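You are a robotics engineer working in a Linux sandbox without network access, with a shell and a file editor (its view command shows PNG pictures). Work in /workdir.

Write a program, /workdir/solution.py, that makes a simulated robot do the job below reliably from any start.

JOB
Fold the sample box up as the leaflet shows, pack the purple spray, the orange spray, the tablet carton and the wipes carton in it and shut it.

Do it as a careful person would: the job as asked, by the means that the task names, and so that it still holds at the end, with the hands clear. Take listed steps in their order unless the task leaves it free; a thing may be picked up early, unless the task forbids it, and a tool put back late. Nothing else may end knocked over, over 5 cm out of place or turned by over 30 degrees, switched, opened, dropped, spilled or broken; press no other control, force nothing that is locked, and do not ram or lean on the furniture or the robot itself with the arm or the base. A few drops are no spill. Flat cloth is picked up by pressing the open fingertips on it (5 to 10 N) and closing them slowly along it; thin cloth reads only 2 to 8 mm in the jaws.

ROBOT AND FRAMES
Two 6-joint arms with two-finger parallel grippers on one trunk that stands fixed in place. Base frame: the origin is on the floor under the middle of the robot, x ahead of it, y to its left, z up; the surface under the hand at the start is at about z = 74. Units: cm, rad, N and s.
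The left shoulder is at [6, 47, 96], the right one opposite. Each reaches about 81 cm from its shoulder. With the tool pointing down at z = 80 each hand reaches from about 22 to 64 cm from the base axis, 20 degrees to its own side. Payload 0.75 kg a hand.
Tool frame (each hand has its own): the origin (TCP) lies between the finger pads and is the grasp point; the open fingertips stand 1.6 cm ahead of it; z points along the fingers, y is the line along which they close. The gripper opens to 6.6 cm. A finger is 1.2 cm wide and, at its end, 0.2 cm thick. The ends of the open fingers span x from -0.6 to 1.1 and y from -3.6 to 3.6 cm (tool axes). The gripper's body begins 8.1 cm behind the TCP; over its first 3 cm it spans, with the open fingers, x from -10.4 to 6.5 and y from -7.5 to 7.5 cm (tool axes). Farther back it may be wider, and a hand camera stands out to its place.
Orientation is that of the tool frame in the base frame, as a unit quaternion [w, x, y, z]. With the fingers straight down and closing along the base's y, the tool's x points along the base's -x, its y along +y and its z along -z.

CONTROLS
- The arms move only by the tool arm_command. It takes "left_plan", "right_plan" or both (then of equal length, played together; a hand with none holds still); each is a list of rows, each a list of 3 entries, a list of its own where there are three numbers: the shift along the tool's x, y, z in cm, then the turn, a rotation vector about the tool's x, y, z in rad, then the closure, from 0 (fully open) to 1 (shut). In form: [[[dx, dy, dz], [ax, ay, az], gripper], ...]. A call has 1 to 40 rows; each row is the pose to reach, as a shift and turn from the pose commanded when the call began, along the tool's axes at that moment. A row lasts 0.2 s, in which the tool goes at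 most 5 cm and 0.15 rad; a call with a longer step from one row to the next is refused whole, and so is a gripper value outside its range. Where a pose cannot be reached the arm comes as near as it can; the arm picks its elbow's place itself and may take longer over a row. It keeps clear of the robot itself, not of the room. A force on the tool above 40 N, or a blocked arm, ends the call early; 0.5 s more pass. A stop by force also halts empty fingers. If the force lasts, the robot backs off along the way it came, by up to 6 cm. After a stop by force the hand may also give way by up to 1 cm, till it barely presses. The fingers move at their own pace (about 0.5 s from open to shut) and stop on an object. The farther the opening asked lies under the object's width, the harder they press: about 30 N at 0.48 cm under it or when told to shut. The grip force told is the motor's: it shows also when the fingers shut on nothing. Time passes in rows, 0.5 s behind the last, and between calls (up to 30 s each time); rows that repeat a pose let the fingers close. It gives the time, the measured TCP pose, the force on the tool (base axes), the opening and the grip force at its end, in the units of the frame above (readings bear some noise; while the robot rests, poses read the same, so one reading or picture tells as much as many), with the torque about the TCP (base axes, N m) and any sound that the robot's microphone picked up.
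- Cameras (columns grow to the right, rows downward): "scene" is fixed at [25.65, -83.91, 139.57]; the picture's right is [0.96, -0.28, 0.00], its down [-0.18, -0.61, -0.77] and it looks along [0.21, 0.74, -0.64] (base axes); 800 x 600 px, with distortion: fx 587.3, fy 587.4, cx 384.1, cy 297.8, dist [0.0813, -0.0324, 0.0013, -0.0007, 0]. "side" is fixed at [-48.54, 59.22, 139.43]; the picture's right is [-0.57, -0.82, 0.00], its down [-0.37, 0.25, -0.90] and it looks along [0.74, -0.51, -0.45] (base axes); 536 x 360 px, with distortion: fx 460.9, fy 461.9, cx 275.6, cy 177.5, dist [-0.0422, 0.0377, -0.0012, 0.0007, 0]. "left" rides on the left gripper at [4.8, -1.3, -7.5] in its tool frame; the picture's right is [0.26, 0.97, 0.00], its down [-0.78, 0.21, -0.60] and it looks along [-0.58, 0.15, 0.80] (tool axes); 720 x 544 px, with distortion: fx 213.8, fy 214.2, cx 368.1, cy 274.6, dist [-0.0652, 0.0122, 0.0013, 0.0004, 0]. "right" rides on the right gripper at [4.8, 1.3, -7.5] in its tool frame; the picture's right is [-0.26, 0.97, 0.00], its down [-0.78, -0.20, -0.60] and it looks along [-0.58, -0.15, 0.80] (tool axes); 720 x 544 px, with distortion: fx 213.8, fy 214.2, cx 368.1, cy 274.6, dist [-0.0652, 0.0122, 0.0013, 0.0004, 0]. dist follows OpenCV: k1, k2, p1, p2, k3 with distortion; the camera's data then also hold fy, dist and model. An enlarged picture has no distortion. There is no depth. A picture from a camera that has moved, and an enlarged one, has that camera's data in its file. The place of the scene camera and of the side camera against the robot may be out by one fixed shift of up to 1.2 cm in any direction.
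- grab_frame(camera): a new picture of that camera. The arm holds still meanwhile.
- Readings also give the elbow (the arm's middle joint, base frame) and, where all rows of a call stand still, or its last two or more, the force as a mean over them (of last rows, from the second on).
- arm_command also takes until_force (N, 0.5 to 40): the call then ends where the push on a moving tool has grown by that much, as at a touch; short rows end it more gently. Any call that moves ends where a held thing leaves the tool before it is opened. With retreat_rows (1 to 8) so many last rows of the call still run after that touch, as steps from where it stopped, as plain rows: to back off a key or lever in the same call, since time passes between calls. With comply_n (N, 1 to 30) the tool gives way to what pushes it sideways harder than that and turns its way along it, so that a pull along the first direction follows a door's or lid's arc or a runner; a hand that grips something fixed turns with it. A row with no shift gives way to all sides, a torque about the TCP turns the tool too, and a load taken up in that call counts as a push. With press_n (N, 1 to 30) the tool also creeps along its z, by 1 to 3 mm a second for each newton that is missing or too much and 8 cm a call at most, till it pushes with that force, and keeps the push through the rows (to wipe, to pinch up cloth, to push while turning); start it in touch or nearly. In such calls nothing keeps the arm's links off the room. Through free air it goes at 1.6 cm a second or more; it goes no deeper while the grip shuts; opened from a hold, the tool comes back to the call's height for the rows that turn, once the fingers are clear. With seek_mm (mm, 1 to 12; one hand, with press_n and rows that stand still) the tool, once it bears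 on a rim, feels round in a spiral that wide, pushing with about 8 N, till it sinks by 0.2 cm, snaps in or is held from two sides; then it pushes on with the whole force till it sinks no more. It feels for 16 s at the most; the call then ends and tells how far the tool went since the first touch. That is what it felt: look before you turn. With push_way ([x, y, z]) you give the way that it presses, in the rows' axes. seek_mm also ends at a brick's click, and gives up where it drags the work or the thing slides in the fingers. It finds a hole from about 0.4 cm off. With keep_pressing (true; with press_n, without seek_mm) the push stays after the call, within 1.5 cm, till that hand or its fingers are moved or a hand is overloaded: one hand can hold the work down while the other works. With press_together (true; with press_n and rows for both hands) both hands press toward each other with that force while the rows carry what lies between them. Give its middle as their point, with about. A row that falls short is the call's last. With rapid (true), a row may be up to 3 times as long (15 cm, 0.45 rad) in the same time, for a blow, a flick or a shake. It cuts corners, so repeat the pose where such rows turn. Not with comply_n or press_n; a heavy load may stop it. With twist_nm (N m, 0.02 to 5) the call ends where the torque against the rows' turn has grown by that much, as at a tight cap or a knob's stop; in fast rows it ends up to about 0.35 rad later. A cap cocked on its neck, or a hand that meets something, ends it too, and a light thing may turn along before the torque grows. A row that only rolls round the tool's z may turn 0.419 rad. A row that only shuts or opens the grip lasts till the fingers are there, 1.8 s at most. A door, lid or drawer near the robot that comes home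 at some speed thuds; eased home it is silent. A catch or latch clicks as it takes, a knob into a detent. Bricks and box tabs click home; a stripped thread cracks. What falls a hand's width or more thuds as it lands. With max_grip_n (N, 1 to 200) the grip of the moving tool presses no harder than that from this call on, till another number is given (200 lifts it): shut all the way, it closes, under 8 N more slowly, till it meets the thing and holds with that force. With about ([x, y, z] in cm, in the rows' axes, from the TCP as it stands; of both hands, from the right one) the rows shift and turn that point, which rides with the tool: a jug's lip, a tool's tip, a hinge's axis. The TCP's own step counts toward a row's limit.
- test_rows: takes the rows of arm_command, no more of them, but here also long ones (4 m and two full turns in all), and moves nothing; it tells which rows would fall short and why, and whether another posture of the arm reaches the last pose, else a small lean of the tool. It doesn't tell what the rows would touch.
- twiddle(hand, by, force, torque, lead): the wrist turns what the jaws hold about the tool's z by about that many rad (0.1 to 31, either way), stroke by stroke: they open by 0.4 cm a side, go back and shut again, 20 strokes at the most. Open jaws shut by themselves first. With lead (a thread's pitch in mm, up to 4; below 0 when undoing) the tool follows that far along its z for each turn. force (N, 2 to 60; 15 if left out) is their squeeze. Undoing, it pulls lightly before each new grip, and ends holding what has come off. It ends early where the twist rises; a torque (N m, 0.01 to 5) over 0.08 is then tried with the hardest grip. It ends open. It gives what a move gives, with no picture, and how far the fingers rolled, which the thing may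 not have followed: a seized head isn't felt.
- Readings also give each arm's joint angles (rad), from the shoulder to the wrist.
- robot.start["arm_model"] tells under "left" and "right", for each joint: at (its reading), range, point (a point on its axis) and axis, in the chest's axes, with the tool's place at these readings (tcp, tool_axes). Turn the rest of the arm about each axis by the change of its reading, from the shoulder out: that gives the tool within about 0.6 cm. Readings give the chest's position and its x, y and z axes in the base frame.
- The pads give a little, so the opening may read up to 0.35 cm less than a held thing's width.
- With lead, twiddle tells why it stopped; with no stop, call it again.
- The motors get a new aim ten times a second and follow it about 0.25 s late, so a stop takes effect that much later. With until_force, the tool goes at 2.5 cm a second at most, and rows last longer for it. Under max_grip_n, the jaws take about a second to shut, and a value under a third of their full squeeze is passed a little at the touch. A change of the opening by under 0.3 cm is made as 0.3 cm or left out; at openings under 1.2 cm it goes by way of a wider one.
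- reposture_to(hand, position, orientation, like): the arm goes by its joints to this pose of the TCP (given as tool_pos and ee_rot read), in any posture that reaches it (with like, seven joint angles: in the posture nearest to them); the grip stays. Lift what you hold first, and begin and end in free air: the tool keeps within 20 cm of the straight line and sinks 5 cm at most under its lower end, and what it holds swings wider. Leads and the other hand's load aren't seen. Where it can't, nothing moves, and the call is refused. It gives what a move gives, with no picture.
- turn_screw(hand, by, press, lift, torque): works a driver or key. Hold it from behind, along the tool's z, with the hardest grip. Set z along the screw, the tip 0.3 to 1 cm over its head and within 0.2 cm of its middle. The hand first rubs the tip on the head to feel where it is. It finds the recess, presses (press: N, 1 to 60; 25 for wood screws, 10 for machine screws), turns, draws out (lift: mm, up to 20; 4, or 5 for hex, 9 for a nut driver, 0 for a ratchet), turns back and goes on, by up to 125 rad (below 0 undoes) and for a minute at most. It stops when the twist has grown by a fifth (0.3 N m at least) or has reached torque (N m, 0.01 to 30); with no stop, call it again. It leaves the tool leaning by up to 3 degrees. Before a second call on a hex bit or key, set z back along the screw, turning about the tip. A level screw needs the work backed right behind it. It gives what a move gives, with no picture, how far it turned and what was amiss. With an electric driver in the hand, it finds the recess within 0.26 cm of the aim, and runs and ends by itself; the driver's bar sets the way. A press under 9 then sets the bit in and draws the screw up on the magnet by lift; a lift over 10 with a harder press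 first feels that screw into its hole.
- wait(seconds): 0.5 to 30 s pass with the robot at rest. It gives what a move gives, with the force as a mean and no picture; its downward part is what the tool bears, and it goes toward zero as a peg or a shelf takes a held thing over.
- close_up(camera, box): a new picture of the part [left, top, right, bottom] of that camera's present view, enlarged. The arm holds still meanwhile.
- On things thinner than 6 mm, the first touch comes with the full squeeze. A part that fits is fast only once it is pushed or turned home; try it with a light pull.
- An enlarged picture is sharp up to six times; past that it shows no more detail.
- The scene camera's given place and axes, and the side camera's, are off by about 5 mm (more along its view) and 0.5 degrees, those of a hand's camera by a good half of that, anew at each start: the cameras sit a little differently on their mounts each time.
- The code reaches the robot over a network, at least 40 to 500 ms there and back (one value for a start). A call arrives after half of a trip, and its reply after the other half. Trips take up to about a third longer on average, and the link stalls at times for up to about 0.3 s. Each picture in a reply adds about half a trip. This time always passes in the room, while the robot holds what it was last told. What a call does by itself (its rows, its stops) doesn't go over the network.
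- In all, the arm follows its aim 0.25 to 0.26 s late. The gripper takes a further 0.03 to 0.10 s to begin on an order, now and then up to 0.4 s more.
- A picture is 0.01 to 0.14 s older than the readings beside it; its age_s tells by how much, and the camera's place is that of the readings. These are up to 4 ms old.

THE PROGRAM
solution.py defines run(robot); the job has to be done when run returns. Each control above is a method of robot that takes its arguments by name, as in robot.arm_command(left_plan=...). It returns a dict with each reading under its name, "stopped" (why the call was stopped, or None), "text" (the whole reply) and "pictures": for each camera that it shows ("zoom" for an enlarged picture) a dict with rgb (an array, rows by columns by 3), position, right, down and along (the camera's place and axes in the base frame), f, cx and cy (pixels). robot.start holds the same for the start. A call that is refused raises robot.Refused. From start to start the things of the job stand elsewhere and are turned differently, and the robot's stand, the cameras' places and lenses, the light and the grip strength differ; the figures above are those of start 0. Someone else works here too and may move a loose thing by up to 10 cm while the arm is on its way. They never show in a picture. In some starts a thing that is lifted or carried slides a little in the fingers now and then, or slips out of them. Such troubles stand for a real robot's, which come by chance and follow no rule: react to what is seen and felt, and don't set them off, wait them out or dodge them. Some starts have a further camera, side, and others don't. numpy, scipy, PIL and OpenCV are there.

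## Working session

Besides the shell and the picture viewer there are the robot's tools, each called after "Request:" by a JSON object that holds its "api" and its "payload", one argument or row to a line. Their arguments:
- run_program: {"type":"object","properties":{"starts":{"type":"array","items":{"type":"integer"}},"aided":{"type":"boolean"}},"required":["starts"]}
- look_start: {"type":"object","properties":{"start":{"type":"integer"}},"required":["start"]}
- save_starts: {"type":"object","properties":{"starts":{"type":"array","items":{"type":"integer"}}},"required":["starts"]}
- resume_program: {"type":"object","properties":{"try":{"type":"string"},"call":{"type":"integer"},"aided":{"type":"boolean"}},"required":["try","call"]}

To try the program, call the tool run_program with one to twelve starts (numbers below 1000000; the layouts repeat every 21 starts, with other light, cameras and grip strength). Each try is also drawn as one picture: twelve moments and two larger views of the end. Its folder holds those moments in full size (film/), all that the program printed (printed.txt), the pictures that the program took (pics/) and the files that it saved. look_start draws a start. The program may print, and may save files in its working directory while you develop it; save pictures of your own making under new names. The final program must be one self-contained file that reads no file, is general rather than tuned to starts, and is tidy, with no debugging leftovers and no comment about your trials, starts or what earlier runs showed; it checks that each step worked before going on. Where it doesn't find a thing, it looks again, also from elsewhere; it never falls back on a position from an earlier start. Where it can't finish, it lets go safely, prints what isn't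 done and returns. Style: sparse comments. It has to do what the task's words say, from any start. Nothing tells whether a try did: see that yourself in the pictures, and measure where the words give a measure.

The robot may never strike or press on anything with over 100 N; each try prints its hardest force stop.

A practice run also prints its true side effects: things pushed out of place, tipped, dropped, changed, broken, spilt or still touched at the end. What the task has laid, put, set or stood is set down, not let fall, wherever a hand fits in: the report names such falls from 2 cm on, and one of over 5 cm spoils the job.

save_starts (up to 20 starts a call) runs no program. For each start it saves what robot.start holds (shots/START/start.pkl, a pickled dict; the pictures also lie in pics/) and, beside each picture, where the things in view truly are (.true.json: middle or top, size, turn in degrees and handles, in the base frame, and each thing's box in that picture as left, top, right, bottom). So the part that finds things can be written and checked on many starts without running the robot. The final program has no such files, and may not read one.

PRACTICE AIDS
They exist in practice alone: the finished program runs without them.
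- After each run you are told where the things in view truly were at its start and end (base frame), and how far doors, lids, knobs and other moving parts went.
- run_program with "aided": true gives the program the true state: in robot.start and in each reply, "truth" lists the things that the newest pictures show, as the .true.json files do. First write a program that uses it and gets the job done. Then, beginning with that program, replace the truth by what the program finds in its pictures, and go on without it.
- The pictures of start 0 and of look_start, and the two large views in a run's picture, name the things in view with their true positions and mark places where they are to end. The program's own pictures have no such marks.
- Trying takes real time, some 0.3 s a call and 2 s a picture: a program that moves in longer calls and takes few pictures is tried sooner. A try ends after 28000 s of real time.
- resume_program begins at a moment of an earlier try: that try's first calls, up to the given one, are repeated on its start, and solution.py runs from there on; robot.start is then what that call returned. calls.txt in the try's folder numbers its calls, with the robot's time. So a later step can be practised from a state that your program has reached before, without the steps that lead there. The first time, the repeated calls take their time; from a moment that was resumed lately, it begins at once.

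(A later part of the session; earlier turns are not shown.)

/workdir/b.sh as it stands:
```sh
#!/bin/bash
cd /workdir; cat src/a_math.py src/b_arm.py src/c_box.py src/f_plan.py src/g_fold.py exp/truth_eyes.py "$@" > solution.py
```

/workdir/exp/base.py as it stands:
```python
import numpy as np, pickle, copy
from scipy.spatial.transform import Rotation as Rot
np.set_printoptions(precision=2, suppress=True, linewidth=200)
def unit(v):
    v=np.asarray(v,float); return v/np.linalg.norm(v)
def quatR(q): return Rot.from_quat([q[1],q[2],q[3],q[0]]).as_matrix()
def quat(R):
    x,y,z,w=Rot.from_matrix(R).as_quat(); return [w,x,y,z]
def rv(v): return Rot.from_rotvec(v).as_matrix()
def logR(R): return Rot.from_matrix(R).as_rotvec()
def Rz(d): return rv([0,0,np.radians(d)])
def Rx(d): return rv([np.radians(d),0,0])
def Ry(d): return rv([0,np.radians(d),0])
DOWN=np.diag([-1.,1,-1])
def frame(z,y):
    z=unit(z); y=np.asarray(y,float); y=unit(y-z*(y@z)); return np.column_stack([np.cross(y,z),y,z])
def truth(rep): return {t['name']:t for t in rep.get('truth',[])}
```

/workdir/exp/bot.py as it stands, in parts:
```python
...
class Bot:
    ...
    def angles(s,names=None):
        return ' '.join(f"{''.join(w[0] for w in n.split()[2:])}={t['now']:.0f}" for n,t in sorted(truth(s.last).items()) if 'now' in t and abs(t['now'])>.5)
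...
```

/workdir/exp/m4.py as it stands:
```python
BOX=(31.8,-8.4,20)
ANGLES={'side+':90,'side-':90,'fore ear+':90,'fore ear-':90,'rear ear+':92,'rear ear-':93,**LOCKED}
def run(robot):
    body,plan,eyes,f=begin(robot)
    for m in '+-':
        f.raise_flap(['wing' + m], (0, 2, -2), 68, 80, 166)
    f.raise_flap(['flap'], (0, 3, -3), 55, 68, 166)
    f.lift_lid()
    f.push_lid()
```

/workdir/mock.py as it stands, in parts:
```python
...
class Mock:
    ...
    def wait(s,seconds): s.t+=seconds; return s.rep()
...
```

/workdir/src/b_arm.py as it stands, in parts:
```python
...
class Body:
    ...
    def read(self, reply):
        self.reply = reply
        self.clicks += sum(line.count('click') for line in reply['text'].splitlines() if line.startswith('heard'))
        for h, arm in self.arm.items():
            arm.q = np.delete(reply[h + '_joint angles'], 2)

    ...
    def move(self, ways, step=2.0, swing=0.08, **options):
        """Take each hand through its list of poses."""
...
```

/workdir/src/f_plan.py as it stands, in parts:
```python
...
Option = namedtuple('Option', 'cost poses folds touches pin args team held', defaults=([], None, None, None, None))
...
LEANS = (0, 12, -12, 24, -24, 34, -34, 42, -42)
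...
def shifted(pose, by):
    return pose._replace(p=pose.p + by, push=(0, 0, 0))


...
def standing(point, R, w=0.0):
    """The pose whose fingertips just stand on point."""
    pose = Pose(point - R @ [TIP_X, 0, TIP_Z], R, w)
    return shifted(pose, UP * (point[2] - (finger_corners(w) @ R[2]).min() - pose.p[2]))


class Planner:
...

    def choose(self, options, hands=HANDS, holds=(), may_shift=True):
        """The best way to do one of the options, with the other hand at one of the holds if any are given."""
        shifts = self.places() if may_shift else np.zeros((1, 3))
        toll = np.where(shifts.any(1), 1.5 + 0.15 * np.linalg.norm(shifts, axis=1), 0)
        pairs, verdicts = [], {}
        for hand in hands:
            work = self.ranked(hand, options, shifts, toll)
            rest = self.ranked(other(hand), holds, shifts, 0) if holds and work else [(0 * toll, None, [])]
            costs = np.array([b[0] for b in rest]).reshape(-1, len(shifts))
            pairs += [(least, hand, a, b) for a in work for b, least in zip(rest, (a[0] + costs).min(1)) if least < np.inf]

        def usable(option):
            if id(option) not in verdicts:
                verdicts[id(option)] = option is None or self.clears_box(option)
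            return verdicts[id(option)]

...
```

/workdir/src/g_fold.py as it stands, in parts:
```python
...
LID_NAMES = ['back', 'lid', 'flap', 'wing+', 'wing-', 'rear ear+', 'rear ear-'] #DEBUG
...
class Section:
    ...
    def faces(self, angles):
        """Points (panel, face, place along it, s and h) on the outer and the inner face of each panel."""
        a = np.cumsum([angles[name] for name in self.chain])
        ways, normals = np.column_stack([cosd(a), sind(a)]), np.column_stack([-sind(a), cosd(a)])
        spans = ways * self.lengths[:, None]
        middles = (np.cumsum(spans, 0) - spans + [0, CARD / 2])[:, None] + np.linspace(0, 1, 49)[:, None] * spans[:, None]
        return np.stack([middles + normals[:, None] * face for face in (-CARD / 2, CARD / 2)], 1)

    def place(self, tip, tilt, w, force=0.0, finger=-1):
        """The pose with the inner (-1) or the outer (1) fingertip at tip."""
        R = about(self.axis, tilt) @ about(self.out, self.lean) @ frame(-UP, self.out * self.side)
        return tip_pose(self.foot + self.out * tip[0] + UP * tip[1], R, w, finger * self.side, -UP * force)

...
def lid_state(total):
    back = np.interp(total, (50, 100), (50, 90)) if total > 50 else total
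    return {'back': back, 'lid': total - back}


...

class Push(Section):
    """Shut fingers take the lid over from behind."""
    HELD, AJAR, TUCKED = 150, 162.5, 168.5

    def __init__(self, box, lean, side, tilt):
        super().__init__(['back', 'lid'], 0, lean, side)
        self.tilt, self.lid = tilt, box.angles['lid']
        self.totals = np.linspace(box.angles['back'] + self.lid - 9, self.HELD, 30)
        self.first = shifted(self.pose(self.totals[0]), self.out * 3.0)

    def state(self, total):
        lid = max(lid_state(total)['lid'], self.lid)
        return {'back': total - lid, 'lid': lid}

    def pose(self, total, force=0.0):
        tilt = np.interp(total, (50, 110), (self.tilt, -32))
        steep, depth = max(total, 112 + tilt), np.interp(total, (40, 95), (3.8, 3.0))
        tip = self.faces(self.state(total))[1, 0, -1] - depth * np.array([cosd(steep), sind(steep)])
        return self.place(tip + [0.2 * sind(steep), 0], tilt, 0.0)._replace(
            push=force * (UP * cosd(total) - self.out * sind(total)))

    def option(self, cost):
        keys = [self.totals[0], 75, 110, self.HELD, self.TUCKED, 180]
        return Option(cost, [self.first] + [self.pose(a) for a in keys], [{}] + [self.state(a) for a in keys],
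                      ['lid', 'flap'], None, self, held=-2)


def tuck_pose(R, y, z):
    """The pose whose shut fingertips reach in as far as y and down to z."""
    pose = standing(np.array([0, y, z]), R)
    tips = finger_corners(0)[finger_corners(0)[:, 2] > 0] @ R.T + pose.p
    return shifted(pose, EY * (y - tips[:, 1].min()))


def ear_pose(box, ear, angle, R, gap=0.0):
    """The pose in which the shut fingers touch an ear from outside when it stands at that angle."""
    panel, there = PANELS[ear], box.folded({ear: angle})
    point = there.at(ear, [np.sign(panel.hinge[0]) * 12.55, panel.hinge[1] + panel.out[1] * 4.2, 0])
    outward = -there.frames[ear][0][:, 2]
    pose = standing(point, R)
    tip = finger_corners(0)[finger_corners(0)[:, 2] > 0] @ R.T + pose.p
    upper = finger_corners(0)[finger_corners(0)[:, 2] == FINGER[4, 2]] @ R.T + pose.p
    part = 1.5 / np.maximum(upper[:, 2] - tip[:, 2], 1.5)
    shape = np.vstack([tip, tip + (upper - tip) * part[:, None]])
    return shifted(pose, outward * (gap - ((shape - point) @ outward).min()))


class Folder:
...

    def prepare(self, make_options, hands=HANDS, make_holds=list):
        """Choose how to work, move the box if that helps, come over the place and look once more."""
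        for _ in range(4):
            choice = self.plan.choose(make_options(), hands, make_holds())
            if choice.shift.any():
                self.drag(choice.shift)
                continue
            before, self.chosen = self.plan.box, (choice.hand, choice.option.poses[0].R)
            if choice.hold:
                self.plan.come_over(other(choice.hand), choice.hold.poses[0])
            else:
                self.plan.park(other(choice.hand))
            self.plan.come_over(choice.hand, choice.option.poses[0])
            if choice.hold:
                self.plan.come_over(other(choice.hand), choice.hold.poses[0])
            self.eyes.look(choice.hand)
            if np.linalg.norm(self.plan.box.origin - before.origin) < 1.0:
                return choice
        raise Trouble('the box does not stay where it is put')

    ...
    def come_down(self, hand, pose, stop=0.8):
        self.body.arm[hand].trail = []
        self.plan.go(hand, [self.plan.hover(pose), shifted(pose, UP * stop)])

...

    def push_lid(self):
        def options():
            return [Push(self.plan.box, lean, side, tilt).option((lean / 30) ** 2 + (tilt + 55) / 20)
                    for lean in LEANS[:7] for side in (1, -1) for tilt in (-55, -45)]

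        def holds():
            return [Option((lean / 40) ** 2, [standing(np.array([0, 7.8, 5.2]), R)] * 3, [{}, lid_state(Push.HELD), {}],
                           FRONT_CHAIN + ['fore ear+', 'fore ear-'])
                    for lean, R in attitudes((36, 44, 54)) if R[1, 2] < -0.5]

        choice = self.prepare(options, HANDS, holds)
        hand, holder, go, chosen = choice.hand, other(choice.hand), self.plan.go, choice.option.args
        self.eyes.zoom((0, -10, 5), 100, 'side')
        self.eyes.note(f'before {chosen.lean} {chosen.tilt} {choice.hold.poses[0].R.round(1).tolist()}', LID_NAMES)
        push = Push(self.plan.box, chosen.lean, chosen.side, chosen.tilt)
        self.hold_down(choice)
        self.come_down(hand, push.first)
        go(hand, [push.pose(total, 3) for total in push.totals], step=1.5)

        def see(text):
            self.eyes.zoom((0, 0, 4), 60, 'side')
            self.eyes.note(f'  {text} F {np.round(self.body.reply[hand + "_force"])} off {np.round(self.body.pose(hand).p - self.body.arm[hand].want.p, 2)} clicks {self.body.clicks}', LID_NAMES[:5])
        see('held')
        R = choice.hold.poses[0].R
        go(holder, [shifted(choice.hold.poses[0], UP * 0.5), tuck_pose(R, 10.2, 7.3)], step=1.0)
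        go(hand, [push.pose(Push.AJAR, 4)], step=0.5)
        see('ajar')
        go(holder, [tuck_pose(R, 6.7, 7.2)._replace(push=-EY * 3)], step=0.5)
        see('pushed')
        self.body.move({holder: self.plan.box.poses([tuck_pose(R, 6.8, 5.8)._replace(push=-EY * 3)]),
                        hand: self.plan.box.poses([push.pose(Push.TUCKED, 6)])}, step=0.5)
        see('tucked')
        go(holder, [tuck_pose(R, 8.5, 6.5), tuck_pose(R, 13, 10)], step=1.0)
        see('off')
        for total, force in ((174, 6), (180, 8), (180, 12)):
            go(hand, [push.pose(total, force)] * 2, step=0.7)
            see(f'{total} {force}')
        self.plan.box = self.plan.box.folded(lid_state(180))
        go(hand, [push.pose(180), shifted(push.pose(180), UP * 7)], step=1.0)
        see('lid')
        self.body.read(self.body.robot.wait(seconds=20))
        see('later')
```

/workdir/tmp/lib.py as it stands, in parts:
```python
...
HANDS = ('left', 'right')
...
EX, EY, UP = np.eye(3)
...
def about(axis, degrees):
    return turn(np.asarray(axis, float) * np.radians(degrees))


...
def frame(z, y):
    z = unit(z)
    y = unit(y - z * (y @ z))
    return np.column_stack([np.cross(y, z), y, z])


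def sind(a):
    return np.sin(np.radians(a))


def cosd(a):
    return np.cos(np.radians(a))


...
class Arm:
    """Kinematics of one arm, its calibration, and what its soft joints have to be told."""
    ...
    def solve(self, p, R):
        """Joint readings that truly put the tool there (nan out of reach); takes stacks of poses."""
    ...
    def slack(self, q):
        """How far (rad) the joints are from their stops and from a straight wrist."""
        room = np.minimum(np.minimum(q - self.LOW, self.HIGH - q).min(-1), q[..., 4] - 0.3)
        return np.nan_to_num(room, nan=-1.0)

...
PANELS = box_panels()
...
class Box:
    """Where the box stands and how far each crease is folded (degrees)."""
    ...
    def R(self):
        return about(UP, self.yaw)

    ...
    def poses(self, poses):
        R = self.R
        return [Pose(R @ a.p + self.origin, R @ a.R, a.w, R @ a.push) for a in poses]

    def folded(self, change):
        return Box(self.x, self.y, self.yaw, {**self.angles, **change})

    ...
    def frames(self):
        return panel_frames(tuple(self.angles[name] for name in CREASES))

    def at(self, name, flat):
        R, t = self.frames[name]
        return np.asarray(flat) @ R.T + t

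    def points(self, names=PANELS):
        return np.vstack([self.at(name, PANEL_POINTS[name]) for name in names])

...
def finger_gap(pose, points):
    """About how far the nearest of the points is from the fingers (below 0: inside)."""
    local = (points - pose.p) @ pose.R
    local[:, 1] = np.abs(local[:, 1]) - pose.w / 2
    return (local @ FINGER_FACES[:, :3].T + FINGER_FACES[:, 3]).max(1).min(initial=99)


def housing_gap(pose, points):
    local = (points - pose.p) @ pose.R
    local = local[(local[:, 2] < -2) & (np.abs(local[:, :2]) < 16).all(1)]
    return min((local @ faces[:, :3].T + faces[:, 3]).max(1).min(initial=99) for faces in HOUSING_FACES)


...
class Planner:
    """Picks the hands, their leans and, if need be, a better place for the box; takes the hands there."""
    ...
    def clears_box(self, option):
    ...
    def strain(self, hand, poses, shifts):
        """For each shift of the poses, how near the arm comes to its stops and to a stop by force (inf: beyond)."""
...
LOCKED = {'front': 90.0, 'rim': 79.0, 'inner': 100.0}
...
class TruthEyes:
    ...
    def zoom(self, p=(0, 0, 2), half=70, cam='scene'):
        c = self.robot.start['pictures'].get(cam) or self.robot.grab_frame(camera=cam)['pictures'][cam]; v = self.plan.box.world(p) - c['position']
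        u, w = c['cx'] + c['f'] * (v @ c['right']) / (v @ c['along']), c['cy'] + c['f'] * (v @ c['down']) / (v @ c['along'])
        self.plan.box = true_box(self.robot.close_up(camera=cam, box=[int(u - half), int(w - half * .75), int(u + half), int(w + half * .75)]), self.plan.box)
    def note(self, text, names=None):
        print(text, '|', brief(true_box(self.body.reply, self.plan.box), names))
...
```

View /workdir/runs/079_start9/film.png

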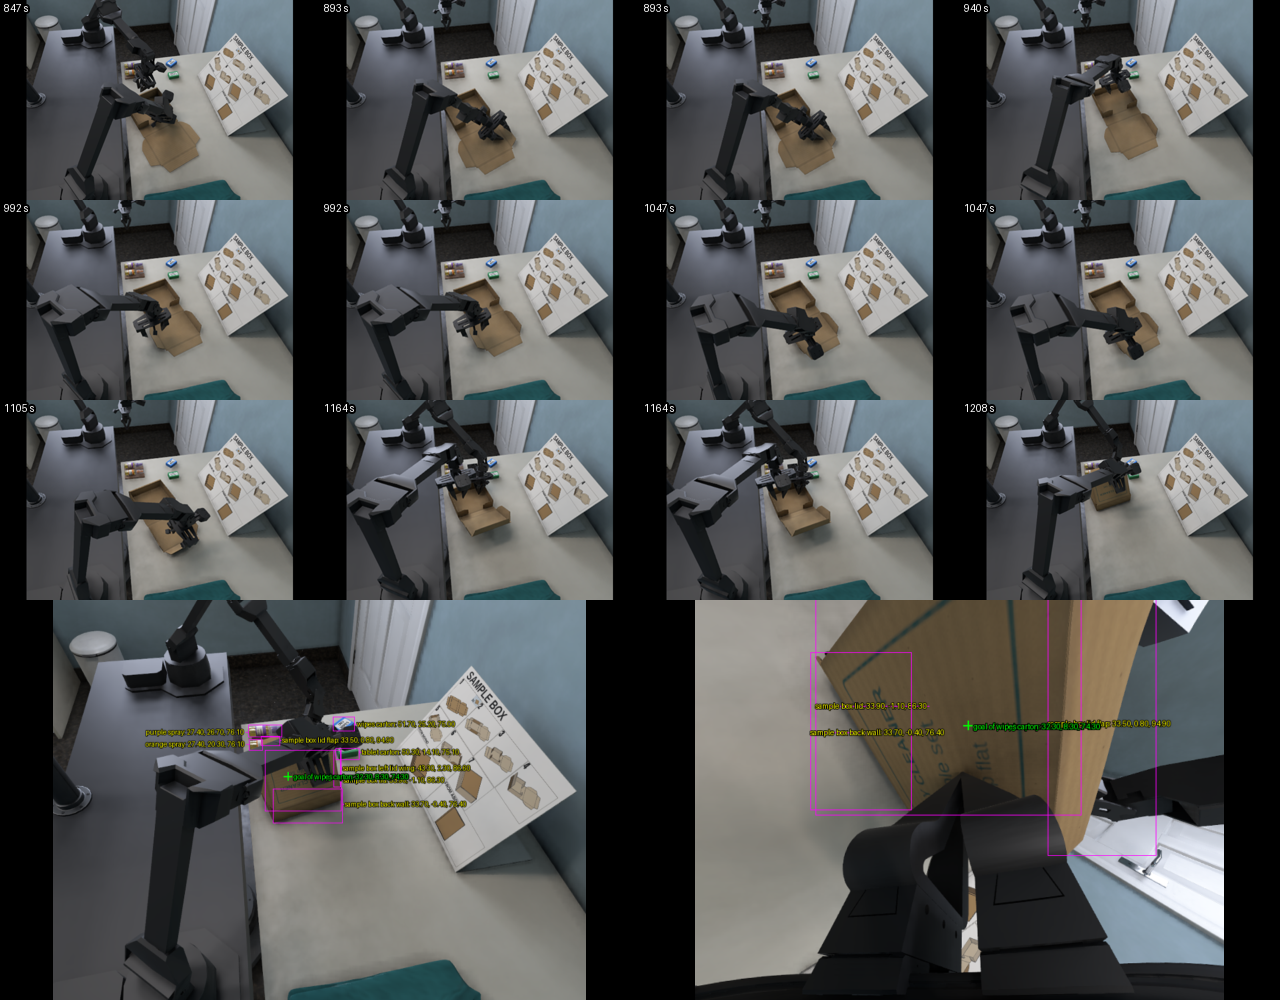

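```bash
cd /workdir; for r in 055 056 057 058 059; do echo == $r; grep -h "lid=" runs/${r}_start9/printed.txt | cut -c1-140 | tail -14; done; ls runs/056_start9/pics | grep zoom.png | tr '\n' ' '; ls runs/057_start9/pics | grep zoom.png | tr '\n' ' '
```

```text
== 055
before | (36.6,0.6,-3) back=20 lid=-1 flap=92 rear ear+=90 rear ear-=89 wing+=88 wing-=86
  held 35 0 -45 | (36.6,0.6,-3) back=20 lid=1 flap=92 rear ear+=90 rear ear-=89 wing+=88 wing-=86
  held 64 0 -45 | (36.6,0.6,-3) back=20 lid=7 flap=92 rear ear+=90 rear ear-=89 wing+=88 wing-=86
  held 93 0 -45 | (36.6,0.6,-3) back=20 lid=9 flap=92 rear ear+=90 rear ear-=89 wing+=88 wing-=86
  held 122 0 -45 | (36.6,0.6,-3) back=20 lid=30 flap=92 rear ear+=90 rear ear-=89 wing+=88 wing-=86
  held 146 0 -45 | (36.6,0.6,-3) back=20 lid=53 flap=92 rear ear+=90 rear ear-=89 wing+=88 wing-=88
  156 F [-10. -14.   4.] 0 | (36.6,0.8,-3) back=90 lid=63 flap=92 rear ear+=90 rear ear-=89 wing+=88 wing-=88
  165 F [-10. -15.   6.] 0 | (36.6,0.9,-3) back=90 lid=74 flap=92 rear ear+=90 rear ear-=89 wing+=88 wing-=88
  175 F [-10. -17.  15.] 0 | (37.1,2.3,-3) back=90 lid=74 flap=92 rear ear+=90 rear ear-=89 wing+=88 wing-=88
  180 F [-13. -21.  18.] 0 | (37.9,4.2,-3) back=90 lid=74 flap=92 rear ear+=90 rear ear-=89 wing+=88 wing-=88
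== 056
before 0 -45 [[-1.0, -0.0, -0.0], [0.0, 0.8, -0.6], [0.0, -0.6, -0.8]] | (36.6,0.6,-3) back=21 lid=-1 flap=92 rear ear+=90 rear ear-=89 wing
  held F [-11. -17.   4.] off [-0.02 -0.13 -0.09] clicks 0 | (36.6,0.6,-3) back=21 lid=67 flap=92 wing+=88 wing-=88
  ajar F [-10. -14.   5.] off [-0.19  0.02 -0.17] clicks 0 | (36.6,0.7,-3) back=21 lid=73 flap=92 wing+=88 wing-=88
  pushed F [ -8. -12.   5.] off [-0.14  0.07 -0.15] clicks 0 | (36.6,0.7,-3) back=21 lid=74 flap=110 wing+=88 wing-=88
  tucked F [-11. -16.   7.] off [-0.15 -0.1  -0.44] clicks 0 | (36.6,0.4,-3) back=21 lid=81 flap=112 wing+=88 wing-=88
  off F [ -8. -11.   6.] off [-0.1  -0.07 -0.53] clicks 0 | (36.6,0.4,-3) back=21 lid=81 flap=96 wing+=88 wing-=88
  174 6 F [4. 3. 8.] off [-0.38 -0.19 -0.91] clicks 0 | (36.5,0.4,-3) back=21 lid=89 flap=92 wing+=88 wing-=88
  180 8 F [-3. -7. 16.] off [-0.34 -0.29 -0.36] clicks 0 | (36.5,0.4,-3) back=21 lid=92 flap=92 wing+=88 wing-=88
  180 14 F [-2. -4. 20.] off [-0.36 -0.24 -0.37] clicks 0 | (36.5,0.4,-3) back=21 lid=92 flap=92 wing+=88 wing-=88
  180 20 F [-5. -7. 26.] off [-0.24 -0.26 -0.31] clicks 0 | (36.5,0.4,-3) back=21 lid=92 flap=92 wing+=88 wing-=88
  lid F [  2.   2. -10.] off [-0.07  0.1  -0.41] clicks 0 | (36.5,0.5,-3) back=90 lid=84 flap=92 wing+=88 wing-=88
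  later F [ 5.  6. -5.] off [-0.04  0.38  0.53] clicks 0 | (36.5,0.5,-3) back=90 lid=81 flap=92 wing+=88 wing-=88
== 057
start | (36.5,0.4,-3) front=90 back=91 lid=92 flap=92 side+=89 side-=90 rear ear+=90 rear ear-=89 wing+=88 wing-=88
left at front | (36.5,0.5,-3) front=90 back=91 lid=92 flap=92 side+=90 side-=90 rear ear+=90 rear ear-=89 wing+=88 wing-=88
fwd | (36.5,0.5,-3) front=90 back=91 lid=93 flap=89 side+=90 side-=90 rear ear+=90 rear ear-=89 wing+=88 wing-=88
fwd | (36.5,0.5,-3) front=90 back=91 lid=92 flap=89 side+=90 side-=90 rear ear+=90 rear ear-=89 wing+=88 wing-=88
fwd | (36.5,0.5,-3) front=90 back=91 lid=90 flap=89 side+=90 side-=90 rear ear+=90 rear ear-=89 wing+=88 wing-=88
down | (36.5,0.5,-3) front=90 back=91 lid=93 flap=89 side+=90 side-=90 rear ear+=90 rear ear-=89 wing+=88 wing-=88
down | (36.5,0.5,-3) front=90 back=91 lid=92 flap=92 side+=90 side-=90 rear ear+=90 rear ear-=89 wing+=88 wing-=88
up | (36.5,0.4,-3) front=90 back=91 lid=93 flap=91 side+=90 side-=90 rear ear+=90 rear ear-=89 wing+=88 wing-=88
up | (36.5,0.4,-3) front=90 back=91 lid=93 flap=91 side+=90 side-=90 rear ear+=90 rear ear-=89 wing+=88 wing-=88
up | (36.5,0.4,-3) front=90 back=91 lid=90 flap=91 side+=90 side-=90 rear ear+=90 rear ear-=89 wing+=88 wing-=88
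up | (36.5,0.5,-3) front=90 back=91 lid=86 flap=91 side+=90 side-=90 rear ear+=90 rear ear-=89 wing+=88 wing-=88
== 058
== 059
808_zoom.png 820_zoom.png 826_zoom.png 830_zoom.png 834_zoom.png 838_zoom.png 842_zoom.png 846_zoom.png 850_zoom.png 854_zoom.png 858_zoom.png 861_zoom.png 856_zoom.png 863_zoom.png 866_zoom.png 869_zoom.png 872_zoom.png 875_zoom.png 878_zoom.png 881_zoom.png 884_zoom.png 887_zoom.png 890_zoom.png 
```

```bash
cd /workdir; python3 - <<'E'
s=open('/workdir/src/g_fold.py').read()
old=s[s.index("class Push(Section):"):s.index("def ear_pose")]
new='''class Push(Section):
    """Shut fingers take the lid over from behind, then back the box while its flap is tucked in."""
    HELD, AJAR = 115, 150

    def __init__(self, box, lean, side, tilt):
        super().__init__(['back', 'lid'], 0, lean, side)
        self.tilt, self.lid = tilt, box.angles['lid']
        self.start = min(box.angles['back'] + self.lid - 9, self.HELD - 10)
        self.first = shifted(self.pose(self.start), self.out * 3.0)

    def state(self, total):
        lid = max(lid_state(total)['lid'], self.lid)
        return {'back': total - lid, 'lid': lid}

    def pose(self, total, force=0.0):
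        tilt = np.interp(total, (50, 110), (self.tilt, -32))
        steep, depth = max(total, 112 + tilt), np.interp(total, (40, 95), (3.8, 3.0))
        tip = self.faces(self.state(total))[1, 0, -1] - depth * np.array([cosd(steep), sind(steep)])
        return self.place(tip + [0.2 * sind(steep), 0], tilt, 0.0)._replace(
            push=force * (UP * cosd(total) - self.out * sind(total)))

    def sweep(self, start, end):
        return [self.pose(total, 2) for total in np.linspace(start, end, int((end - start) / 4) + 2)]

    def behind(self, s, h=3.6, force=0.0):
        return self.place((s, h), -32, 0.0)._replace(push=-self.out * force)

    def option(self, cost):
        keys = [self.start, (self.start + self.HELD) / 2, self.HELD, self.AJAR]
        return Option(cost, [self.first] + [self.pose(a) for a in keys] + [self.behind(0.2)],
                      [{}] + [self.state(a) for a in keys + [self.AJAR]], ['back', 'lid', 'flap'], None, self, held=4)


class Tuck(Section):
    """Shut fingers on the flap steer it in behind the front wall, then press the lid home."""

    def __init__(self, box, lean, side, tilt):
        super().__init__(['front'], 0, lean, side)
        self.box, self.tilt, rest = box, tilt, box.angles['flap']
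        self.ready = self.place((7.0, 13.0), tilt, 0.0)
        self.catch = [self.pose(Push.AJAR, rest, gap=2.0), self.pose(Push.AJAR, rest), self.pose(Push.AJAR + 3, rest + 4, 2)]
        self.keys = [(Push.AJAR + 3, rest + 4, 2), (156, max(90, rest + 4), 6), (158, 108, 9), (168.5, 108, 9)]

    def touch(self, name, y, total, flap, force=0.0, gap=0.0):
        there = self.box.folded({**lid_state(total), 'flap': flap})
        _, y, h = there.at(name, [0, y, -gap])
        return self.place((y - self.foot[1], h), self.tilt, 0.0)._replace(push=there.frames[name][0][:, 2] * force)

    def pose(self, total, flap, force=0.0, gap=0.0):
        return self.touch('flap', -30.9, total, flap, force, gap)

    def on_lid(self, total, force=0.0, gap=0.0):
        return self.touch('lid', -26.6, total, 90, force, gap + 0.25)

    def option(self, cost):
        return Option(cost, [self.ready, self.catch[0], self.pose(*self.keys[-1]), self.on_lid(180, 10)],
                      [lid_state(Push.AJAR)] * 2 + [{**lid_state(total), 'flap': 108} for total in (168.5, 180)],
                      ['lid', 'flap', 'rim', 'front', 'inner'], None, self)


'''
s=s.replace(old,new)
old=s[s.index("    def push_lid(self):"):]
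new='''    def push_lid(self):
        def options():
            return [Push(self.plan.box, lean, side, tilt).option((lean / 30) ** 2 + (tilt + 55) / 20)
                    for lean in LEANS[:7] for side in (1, -1) for tilt in (-55, -45)]

        def holds():
            found = []
            for mark, side, lean, y in itertools.product('+-', (1, -1), (34, 42), (3.6, 2.4)):
                grip = standing(np.array([9.65 * int(mark + '1'), y, 3.2]), about(EX, -lean) @ frame(-UP, EX * side), 2.6)
                found.append(Option(0, [grip, grip, shifted(grip, -grip.R[:, 2] * 12)],
                                    [{}] + [lid_state(Push.HELD)] * 2, ['side' + mark]))
            return found

        choice = self.prepare(options, ['right'], holds)
        go, chosen = self.plan.go, choice.option.args
        push = Push(self.plan.box, chosen.lean, chosen.side, chosen.tilt)
        grip, _, away = choice.hold.poses
        tucks = [Tuck(self.plan.box, lean, side, tilt).option((lean / 30) ** 2 + abs(tilt + 46) / 10)
                 for lean in LEANS[:5] for side in (1, -1) for tilt in (-38, -46, -54)]
        tuck = self.plan.choose([a._replace(poses=[away] + a.poses, folds=[lid_state(Push.HELD)] + a.folds) for a in tucks],
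                                ['left'], may_shift=False).option.args

        def see(text):
            self.eyes.zoom((0, 0, 4), 60, 'side')
            self.eyes.zoom((0, 0, 4), 100, 'scene')
            self.eyes.note(f'  {text} F {np.round(self.body.reply["left_force"])} off {np.round(self.body.pose("left").p - self.body.arm["left"].want.p, 2)} clicks {self.body.clicks}', LID_NAMES[:5])
        see(f'before {chosen.lean} {chosen.tilt} {grip.p.round(1)} {tuck.lean} {tuck.tilt}')
        self.come_down('left', grip)
        shut = grip._replace(w=0.0)
        go('left', [grip, shut, shut, shut._replace(push=-UP * 7)], max_grip_n=200)
        self.come_down('right', push.first)
        go('right', push.sweep(push.start, Push.HELD), step=1.5)
        see('held')
        go('left', [grip, grip, away, tuck.ready])
        go('right', push.sweep(Push.HELD, Push.AJAR), step=1.5)
        see('ajar')
        go('left', tuck.catch, step=1.0)
        go('right', [push.place((-8.0, 13.5), -32, 0.0), push.behind(1.5, 8.0), push.behind(1.5), push.behind(0.3)], step=1.5)
        see('caught')
        self.body.move({'left': self.plan.box.poses([tuck.pose(*key) for key in tuck.keys]),
                        'right': self.plan.box.poses([push.behind(0.15, force=7)])}, step=0.5)
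        see('tucked')
        last = shifted(tuck.pose(*tuck.keys[-1]), 0)
        self.body.move({'left': self.plan.box.poses([shifted(last, [0, 1.3, 0.1]), shifted(last, [0, 1.6, 4.0]),
                                                     tuck.on_lid(166, gap=0.5), tuck.on_lid(172, 4), tuck.on_lid(180, 7)]),
                        'right': self.plan.box.poses([push.behind(0.15, force=7), push.behind(0.4)])}, step=1.0)
        see('down')
        go('left', [tuck.on_lid(182, 12)] * 2)
        see('pressed')
        self.plan.box = self.plan.box.folded(lid_state(180))
        go('right', [push.behind(2.0), push.behind(4.0, 14.0)])
        go('left', [tuck.on_lid(180), tuck.on_lid(180, gap=7)], step=1.0)
        for seconds in (1, 10, 30):
            self.body.read(self.body.robot.wait(seconds=seconds))
            see('later')
'''
s=s.replace(old,new)
open('/workdir/src/g_fold.py','w').write(s)
s=open('/workdir/exp/m4.py').read().replace("68, 80, 166","86, 98, 166")
open('/workdir/exp/m4.py','w').write(s)
E
./b.sh exp/m4.py; python3 mock.py 9 | tail -14 | cut -c1-150
```

```text
right lean -12 plan 52 peak 27 P 0 0/4.6(5.47)/0N slid 0.0 | (31.8,-8.4,20) wing+=23
right lean -24 plan 89 peak 27 P 0 23/3.393387441316531 23/3.393387441316531(3.99)/0N slid 0.0 | (31.8,-8.4,20) wing+=46
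right lean -12 plan 159 peak 26 P 0 46/3.4818381691163696 46/0.8227297213786695 46/0.8227297213786695(1.02)/0N slid 0.0 | (31.8,-8.4,20) wing+=90
right lean 0 plan 52 peak 34 P 0 0/4.6(5.47)/0N slid 0.0 | (36.3,-4.4,20) wing-=23
right lean 12 plan 89 peak 34 P 0 23/3.393387441316531 23/3.393387441316531(3.99)/0N slid 0.0 | (36.3,-4.4,20) wing-=46
right lean 12 plan 159 peak 34 P 0 46/3.4818381691163696 46/0.8227297213786695 46/0.8227297213786695(1.02)/0N slid 0.0 | (30.3,-8.4,20) wing-=90
right lean 0 plan 51 peak 33 P 0 0/4.6(5.49)/0N slid 0.0 | (30.3,-8.4,20) flap=22
right lean 0 plan 90 peak 33 P 0 22/3.3641702557153446 22/3.3641702557153446(3.96)/0N slid 0.0 | (30.3,-8.4,20) flap=47
right lean 0 plan 114 peak 32 P 0 47/3.593541638835609 47/2.6002056513100524 47/2.6002056513100524(2.80)/0N slid 0.0 | (30.3,-8.4,20) flap=61
  lifted ('-', 1, 78, 24) op 0.0 26 | (30.3,-8.4,20) back=0 lid=0 flap=61 rear ear+=92 rear ear-=93 wing+=90 wing-=90
  lifted ('-', 1, 78, 24) op 0.0 56 | (30.3,-8.4,20) back=0 lid=0 flap=61 rear ear+=92 rear ear-=93 wing+=90 wing-=90
  lifted ('-', 1, 78, 24) op 0.0 78 | (30.3,-8.4,20) back=0 lid=0 flap=61 rear ear+=92 rear ear-=93 wing+=90 wing-=90
lift | (30.3,-8.4,20) back=39 lid=0 flap=61 rear ear+=92 rear ear-=93 wing+=90 wing-=90
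Traceback (most recent call last):
  File "/workdir/mock.py", line 36, in <module>
    runpy.run_path('/workdir/solution.py')['run'](m); print('mock ok',m.t,m.calls)
    ~~~~~~~~~~~~~~~~~~~~~~~~~~~~~~~~~~~~~~~~~~~~~^^^
  File "/workdir/solution.py", line 1272, in run
    f.push_lid()
    ~~~~~~~~~~^^
  File "/workdir/solution.py", line 1192, in push_lid
    tuck = self.plan.choose([a._replace(poses=[away] + a.poses, folds=[lid_state(Push.HELD)] + a.folds) for a in tucks],
           ~~~~~~~~~~~~~~~~^^^^^^^^^^^^^^^^^^^^^^^^^^^^^^^^^^^^^^^^^^^^^^^^^^^^^^^^^^^^^^^^^^^^^^^^^^^^^^^^^^^^^^^^^^^^^
                            ['left'], may_shift=False).option.args
                            ^^^^^^^^^^^^^^^^^^^^^^^^^^
  File "/workdir/solution.py", line 584, in choose
    raise Trouble('no hand can get there')
<run_path>.Trouble: no hand can get there
```

```bash
cd /workdir; cat lib.sh; ./lib.sh; cat > tmp/t5.py <<'E'
import sys; sys.path.insert(0,'/workdir/tmp')
from lib import *
class B: arm={h:Arm(h) for h in HANDS}
plan=Planner(B); plan.home=Box(38.3,-8.9,-4); plan.table_edge=22
A={'side+':90,'side-':90,'fore ear+':90,'fore ear-':90,'rear ear+':92,'rear ear-':93,**LOCKED,'wing+':90,'wing-':90,'flap':60,'back':35}
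for pos in ((30.3,-8.4,20),(36,-2,0)):
  plan.box=Box(*pos).folded(A)
  for side in (1,-1):
    for tilt in (-38,-46):
        t=Tuck(plan.box,0,side,tilt); o=t.option(0)
        P=plan.box.poses(o.poses)
        q=B.arm['left'].solve(np.array([a.p for a in P]),np.array([a.R for a in P]))
        gaps=[]
        for pose,f in zip(o.poses,o.folds):
            b=plan.box.folded(f); r=b.points([n for n in PANELS if n not in o.touches]); gaps.append((round(housing_gap(pose,b.points()),1),round(finger_gap(pose,r[r[:,2]>.5]),1)))
        print(pos,side,tilt,plan.clears_box(o),plan.strain('left',P,np.zeros((1,3))),B.arm['left'].slack(q).round(2),[tuple(map(float,g)) for g in gaps])
E
python3 tmp/t5.py
```

```text
#!/bin/bash
cd /workdir; cat src/[a-z]_*.py exp/truth_eyes.py > tmp/lib.py
(30.3, -8.4, 20) 1 -38 True [inf] [-0.14 -0.05 -0.21 -0.19] [(99.0, 10.6), (99.0, 7.2), (99.0, 3.2), (99.0, 2.9)]
(30.3, -8.4, 20) 1 -46 True [inf] [-0.16 -0.22 -0.11 -0.14] [(99.0, 10.8), (99.0, 7.3), (99.0, 3.1), (99.0, 2.7)]
(30.3, -8.4, 20) -1 -38 True [inf] [-0.14 -0.05 -0.21 -0.19] [(99.0, 10.6), (99.0, 7.2), (99.0, 3.2), (99.0, 2.9)]
(30.3, -8.4, 20) -1 -46 True [inf] [-0.17 -0.23 -0.11 -0.14] [(99.0, 10.8), (99.0, 7.3), (99.0, 3.1), (99.0, 2.7)]
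(36, -2, 0) 1 -38 True [0.03] [0.39 0.35 0.23 0.22] [(99.0, 10.6), (99.0, 7.2), (99.0, 3.2), (99.0, 2.9)]
(36, -2, 0) 1 -46 True [0.] [0.42 0.34 0.27 0.26] [(99.0, 10.8), (99.0, 7.3), (99.0, 3.1), (99.0, 2.7)]
(36, -2, 0) -1 -38 True [inf] [0.02 0.01 0.07 0.02] [(99.0, 10.6), (99.0, 7.2), (99.0, 3.2), (99.0, 2.9)]
(36, -2, 0) -1 -46 True [0.34] [0.32 0.15 0.27 0.26] [(99.0, 10.8), (99.0, 7.3), (99.0, 3.1), (99.0, 2.7)]
```

```bash
cd /workdir; python3 - <<'E'
s=open('/workdir/src/g_fold.py').read()
old=s[s.index("        def holds():\n            found = []\n            for mark, side, lean, y in"):s.index("        def see(text):")]
new='''        def holds():
            tucks = [Tuck(self.plan.box, lean, side, tilt).option((lean / 30) ** 2 + abs(tilt + 46) / 10)
                     for lean in LEANS[:7] for side in (1, -1) for tilt in (-36, -46)]
            found = []
            for mark, side, (lean, y) in itertools.product('+-', (1, -1), ((26, 4.4), (34, 3.6), (42, 2.4))):
                grip = standing(np.array([9.65 * int(mark + '1'), y, 3.2]), about(EX, -lean) @ frame(-UP, EX * side), 2.6)
                hold = Option(0, [grip, grip, shifted(grip, -grip.R[:, 2] * 12)],
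                              [{}] + [lid_state(Push.HELD)] * 2, ['side' + mark])
                if self.plan.clears_box(hold):
                    found += [a._replace(poses=hold.poses + a.poses, folds=hold.folds + a.folds, touches=a.touches + hold.touches)
                              for a in tucks]
            return found

        choice = self.prepare(options, ['right'], holds)
        go, chosen, tuck = self.plan.go, choice.option.args, choice.hold.args
        push = Push(self.plan.box, chosen.lean, chosen.side, chosen.tilt)
        grip, _, away = choice.hold.poses[:3]

'''
s=s.replace(old,new)
open('/workdir/src/g_fold.py','w').write(s)
E
./b.sh exp/m4.py; python3 mock.py 9 | tail -12 | cut -c1-150
```

```text
right lean -24 plan 89 peak 27 P 0 23/3.393387441316531 23/3.393387441316531(3.99)/0N slid 0.0 | (31.8,-8.4,20) wing+=46
right lean -12 plan 159 peak 26 P 0 46/3.4818381691163696 46/0.8227297213786695 46/0.8227297213786695(1.02)/0N slid 0.0 | (31.8,-8.4,20) wing+=90
right lean 0 plan 52 peak 34 P 0 0/4.6(5.47)/0N slid 0.0 | (36.3,-4.4,20) wing-=23
right lean 12 plan 89 peak 34 P 0 23/3.393387441316531 23/3.393387441316531(3.99)/0N slid 0.0 | (36.3,-4.4,20) wing-=46
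right lean 12 plan 159 peak 34 P 0 46/3.4818381691163696 46/0.8227297213786695 46/0.8227297213786695(1.02)/0N slid 0.0 | (30.3,-8.4,20) wing-=90
right lean 0 plan 51 peak 33 P 0 0/4.6(5.49)/0N slid 0.0 | (30.3,-8.4,20) flap=22
right lean 0 plan 90 peak 33 P 0 22/3.3641702557153446 22/3.3641702557153446(3.96)/0N slid 0.0 | (30.3,-8.4,20) flap=47
right lean 0 plan 114 peak 32 P 0 47/3.593541638835609 47/2.6002056513100524 47/2.6002056513100524(2.80)/0N slid 0.0 | (30.3,-8.4,20) flap=61
  lifted ('-', 1, 78, 24) op 0.0 26 | (30.3,-8.4,20) back=0 lid=0 flap=61 rear ear+=92 rear ear-=93 wing+=90 wing-=90
  lifted ('-', 1, 78, 24) op 0.0 56 | (30.3,-8.4,20) back=0 lid=0 flap=61 rear ear+=92 rear ear-=93 wing+=90 wing-=90
  lifted ('-', 1, 78, 24) op 0.0 78 | (30.3,-8.4,20) back=0 lid=0 flap=61 rear ear+=92 rear ear-=93 wing+=90 wing-=90
lift | (30.3,-8.4,20) back=39 lid=0 flap=61 rear ear+=92 rear ear-=93 wing+=90 wing-=90
Traceback (most recent call last):
  File "/workdir/mock.py", line 36, in <module>
    runpy.run_path('/workdir/solution.py')['run'](m); print('mock ok',m.t,m.calls)
    ~~~~~~~~~~~~~~~~~~~~~~~~~~~~~~~~~~~~~~~~~~~~~^^^
  File "/workdir/solution.py", line 1273, in run
    f.push_lid()
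    ~~~~~~~~~~^^
  File "/workdir/solution.py", line 1192, in push_lid
    go, chosen, tuck = self.plan.go, choice.option.args, choice.hold.args
                                                         ^^^^^^^^^^^^^^^^
AttributeError: 'NoneType' object has no attribute 'args'
```

```bash
cd /workdir; ./lib.sh; cat > tmp/t5.py <<'E'
import sys; sys.path.insert(0,'/workdir/tmp')
from lib import *
class B: arm={h:Arm(h) for h in HANDS}
plan=Planner(B); plan.home=Box(38.3,-8.9,-4); plan.table_edge=22
A={'side+':90,'side-':90,'fore ear+':90,'fore ear-':90,'rear ear+':92,'rear ear-':93,**LOCKED,'wing+':90,'wing-':90,'flap':60,'back':35}
plan.box=Box(36,-2,0).folded(A)
for side in (1,-1):
  for lean,y in ((26,4.4),(26,3.4),(34,3.4),(34,2.4),(42,2.4),(42,1.4)):
    grip = standing(np.array([9.65, y, 3.2]), about(EX, -lean) @ frame(-UP, EX * side), 2.6)
    out=[]
    for total in (35,95,105,115):
        b=plan.box.folded(lid_state(total)); r=b.points([n for n in PANELS if n!='side+']); r=r[r[:,2]>.5]
        out.append('%.1f/%.1f'%(min(housing_gap(shifted(grip,-grip.R[:,2]*d),b.points()) for d in (0,3,6,9,12)),finger_gap(grip,r)))
    print(side,lean,y,grip.R[:,0].round(1),out)
E
python3 tmp/t5.py
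```

```text
1 26 4.4 [ 0.   0.9 -0.4] ['99.0/0.6', '3.4/0.6', '0.3/0.6', '-0.6/0.6']
1 26 3.4 [ 0.   0.9 -0.4] ['99.0/1.4', '2.4/1.4', '-0.2/1.4', '-0.9/1.4']
1 34 3.4 [ 0.   0.8 -0.6] ['5.1/0.8', '4.3/0.8', '1.7/0.8', '-0.4/0.8']
1 34 2.4 [ 0.   0.8 -0.6] ['4.5/1.5', '3.3/1.5', '0.7/1.5', '-0.5/1.5']
1 42 2.4 [ 0.   0.7 -0.7] ['4.0/0.8', '4.0/0.8', '3.0/0.8', '0.0/0.8']
1 42 1.4 [ 0.   0.7 -0.7] ['3.4/1.4', '3.4/1.4', '2.0/1.4', '-0.4/1.4']
-1 26 4.4 [ 0.  -0.9  0.4] ['99.0/0.3', '5.0/0.3', '3.6/0.3', '2.0/0.3']
-1 26 3.4 [ 0.  -0.9  0.4] ['99.0/0.9', '4.3/0.9', '2.7/0.9', '1.1/0.9']
-1 34 3.4 [ 0.  -0.8  0.6] ['5.1/0.4', '5.1/0.4', '3.6/0.4', '2.1/0.4']
-1 34 2.4 [ 0.  -0.8  0.6] ['4.9/0.9', '4.4/0.9', '2.9/0.9', '1.3/0.9']
-1 42 2.4 [ 0.  -0.7  0.7] ['4.4/0.3', '4.4/0.3', '3.9/0.3', '2.3/0.3']
-1 42 1.4 [ 0.  -0.7  0.7] ['3.8/0.7', '3.8/0.7', '3.2/0.7', '1.6/0.7']
```

```bash
cd /workdir; python3 - <<'E'
s=open('/workdir/src/g_fold.py').read()
s=s.replace("((26, 4.4), (34, 3.6), (42, 2.4))","((26, 3.4), (34, 2.4), (42, 1.4))")
s=s.replace("def prepare(self, make_options, hands=HANDS, make_holds=list):","def prepare(self, make_options, hands=HANDS, make_holds=lambda: None):")
open('/workdir/src/g_fold.py','w').write(s)
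s=open('/workdir/src/f_plan.py').read()
s=s.replace("def choose(self, options, hands=HANDS, holds=(), may_shift=True):","def choose(self, options, hands=HANDS, holds=None, may_shift=True):")
s=s.replace("if holds and work else","if holds is not None and work else")
open('/workdir/src/f_plan.py','w').write(s)
E
./b.sh exp/m4.py; python3 mock.py 9 | tail -11 | cut -c1-150
```

```text
  before 0 -55 [9.6 3.5 4.7] 12 -36 F [0 0 0] off [0.09 0.26 1.83] clicks 0 | (34.8,-8.4,20) back=39 lid=0 flap=61 wing+=90 wing-=90
  held F [0 0 0] off [-0.58  0.91 -2.66] clicks 0 | (34.8,-8.4,20) back=39 lid=0 flap=61 wing+=90 wing-=90
  ajar F [0 0 0] off [-0.3  -0.08  0.81] clicks 0 | (34.8,-8.4,20) back=39 lid=0 flap=61 wing+=90 wing-=90
  caught F [0 0 0] off [-0.01  0.37 -1.28] clicks 0 | (34.8,-8.4,20) back=39 lid=0 flap=61 wing+=90 wing-=90
  tucked F [0 0 0] off [ 0.37 -0.72  1.38] clicks 0 | (34.8,-8.4,20) back=39 lid=0 flap=61 wing+=90 wing-=90
  down F [0 0 0] off [-0.35  0.91 -2.37] clicks 0 | (34.8,-8.4,20) back=39 lid=0 flap=61 wing+=90 wing-=90
  pressed F [0 0 0] off [-0.39  0.53 -1.61] clicks 0 | (34.8,-8.4,20) back=39 lid=0 flap=61 wing+=90 wing-=90
  later F [0 0 0] off [ 0.39 -0.5   2.21] clicks 0 | (34.8,-8.4,20) back=90 lid=90 flap=61 wing+=90 wing-=90
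  later F [0 0 0] off [ 0.39 -0.5   2.21] clicks 0 | (34.8,-8.4,20) back=90 lid=90 flap=61 wing+=90 wing-=90
  later F [0 0 0] off [ 0.39 -0.5   2.21] clicks 0 | (34.8,-8.4,20) back=90 lid=90 flap=61 wing+=90 wing-=90
mock ok 452.9999999999999 144
```

Request:
{"api": "resume_program", "payload": {
  "try": "077_start9",
  "call": 689,
  "aided": true
}}

```text
start 9: the program crashed; ended at 1047 s after 158 calls; force stops 0; side effects: none; picture: runs/080_start9/film.png
truly, at the start (base frame, cm): sample box middle [38.3, -8.9, 74.1], turned 176.0 degrees; purple spray middle [27.6, 26.2, 76.1], turned -92.0 degrees; sample box inside top [38.3, -9.1, 74.3], turned 176.0 degrees; orange spray middle [27.4, 19.8, 76.1], turned -92.0 degrees; tablet carton middle [50.3, 14.1, 75.1], turned 4.0 degrees; wipes carton middle [51.7, 25.2, 75.0], turned 37.0 degrees; bottle rest middle [27.4, 23.0, 74.6], turned -92.0 degrees; sample box right side middle [26.3, -8.1, 74.1], turned to 0.0 degrees (shut 90.0, open 0.0); sample box right front ear middle [27.0, 2.6, 74.1], turned to -0.0 degrees (shut 90.0, open 0.0); sample box inner wall middle [39.4, 7.0, 74.1], turned to 0.0 degrees (shut 90.0, open 0.0); sample box right back ear middle [25.6, -18.6, 74.1], turned to 0.0 degrees (shut 90.0, open 0.0); sample box front wall middle [39.0, 1.6, 74.1], turned to -0.0 degrees (shut 90.0, open 0.0); sample box wall top middle [39.2, 4.4, 74.1], turned to -0.0 degrees (shut 90.0, open 0.0); sample box back wall middle [37.6, -19.5, 74.1], turned to -0.0 degrees (shut 90.0, open 0.0); sample box left side middle [50.3, -9.7, 74.1], turned to 0.0 degrees (shut 90.0, open 0.0); sample box right lid wing middle [25.9, -29.1, 74.1], turned to 0.0 degrees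 (shut 90.0, open 0.0)
truly, at the end (base frame, cm): sample box middle [33.6, -5.4, 74.1], turned -160.0 degrees; purple spray middle [27.6, 26.2, 76.1], turned -92.0 degrees; sample box inside top [33.7, -5.5, 74.3], turned -160.0 degrees; orange spray middle [27.4, 19.8, 76.1], turned -92.0 degrees; tablet carton middle [50.3, 14.1, 75.1], turned 4.0 degrees; wipes carton middle [51.7, 25.2, 75.0], turned 37.0 degrees; sample box right lid wing middle [31.9, -28.2, 76.0], turned to 84.2 degrees (shut 90.0, open 0.0); sample box lid middle [40.6, -24.8, 74.1], turned to 0.0 degrees (shut 90.0, open 0.0); sample box lid flap middle [43.8, -33.8, 74.2], turned to 0.2 degrees (shut 90.0, open 0.0); sample box right back ear middle [29.7, -14.9, 76.5], turned to 92.6 degrees (shut 90.0, open 0.0); sample box back wall middle [37.2, -15.3, 74.1], turned to -0.0 degrees (shut 90.0, open 0.0); sample box left lid wing middle [49.3, -22.0, 76.0], turned to 91.9 degrees (shut 90.0, open 0.0); sample box left back ear middle [42.8, -10.3, 76.5], turned to 92.1 degrees (shut 90.0, open 0.0); sample box right side middle [24.6, -8.6, 76.6], turned to 90.1 degrees (shut 90.0, open 0.0); bottle rest middle [27.4, 23.0, 74.6], turned -92.0 degrees; sample box left side middle [42.7, -2.1, 76.6], turned to 90.6 degrees (shut 90.0, open 0.0)
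truly, parts that move: sample box right side turns from 90 (shut) to 0 (open) degrees: 0 at the start, 0 to 90.1 on the way, 90.1 at the end; sample box right front ear turns from 90 (shut) to 0 (open) degrees: -0 at the start, -0 to 89.6 on the way, 89.6 at the end; sample box inner wall turns from 90 (shut) to 0 (open) degrees: 0 at the start, 0 to 99 on the way, 99 at the end; sample box right back ear turns from 90 (shut) to 0 (open) degrees: 0 at the start, 0 to 92.7 on the way, 92.6 at the end; sample box front wall turns from 90 (shut) to 0 (open) degrees: -0 at the start, -0 to 89.5 on the way, 89.5 at the end; sample box wall top turns from 90 (shut) to 0 (open) degrees: -0 at the start, -0 to 80 on the way, 80 at the end; sample box back wall turns from 90 (shut) to 0 (open) degrees: -0 at the start, -0 to -0 on the way, -0 at the end; sample box left side turns from 90 (shut) to 0 (open) degrees: 0 at the start, 0 to 90.6 on the way, 90.6 at the end
right lean -12 plan 52 peak 27 P 26 41/4.77(5.47)/6N slid -0.4 | (31.0,-8.7,20) wing+=17
right lean -24 plan 80 peak 27 P 25 71/4.07 71/4.07(4.34)/6N slid -0.4 | (30.4,-9.0,19) wing+=34
right lean -12 plan 152 peak 26 P 26 109/2.52 145/1.15 145/1.15(1.14)/0N slid -0.2 | (30.1,-9.1,19) wing+=82
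right lean -12 plan 163 peak 27 P 27 170/0.78 170/0.78(1.29)/0N slid 0.1 | (30.3,-9.2,19) wing+=92
right lean 0 plan 52 peak 34 P 24 42/4.77(5.47)/5N slid -0.1 | (36.3,-2.9,17) wing-=16
right lean 0 plan 80 peak 34 P 17 76/4.22 76/4.22(4.36)/4N slid 0.0 | (36.5,-2.8,17) wing-=36
right lean -12 plan 155 peak 34 P 23 104/2.77 156/0.78 156/0.78(1.04)/8N slid 0.0 | (33.6,-5.4,20) wing-=84
Traceback (most recent call last):
  File "solution.py", line 1270, in run
    f.raise_flap(['wing' + m], (0, 2, -2), 86, 98, 166)
    ~~~~~~~~~~~~^^^^^^^^^^^^^^^^^^^^^^^^^^^^^^^^^^^^^^^
  File "solution.py", line 1031, in raise_flap
    self.crease(chain, low, high, lambda goal: self.stroke(chain, spots, goal), most)
    ~~~~~~~~~~~^^^^^^^^^^^^^^^^^^^^^^^^^^^^^^^^^^^^^^^^^^^^^^^^^^^^^^^^^^^^^^^^^^^^^^
  File "solution.py", line 1025, in crease
    if (self.attempt(bend, min(goal, most)) or 0) > min(goal, most) - 3:
        ~~~~~~~~~~~~^^^^^^^^^^^^^^^^^^^^^^^
  File "solution.py", line 902, in attempt
    return action(*args)
  File "solution.py", line 1031, in <lambda>
    self.crease(chain, low, high, lambda goal: self.stroke(chain, spots, goal), most)
                                               ~~~~~~~~~~~^^^^^^^^^^^^^^^^^^^^
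  File "solution.py", line 983, in stroke
    hand, option, *_ = self.prepare(options)
                       ~~~~~~~~~~~~^^^^^^^^^
  File "solution.py", line 882, in prepare
    choice = self.plan.choose(make_options(), hands, make_holds())
  File "solution.py", line 584, in choose
    raise Trouble('no hand can get there')
<run_path>.Trouble: no hand can get there
```

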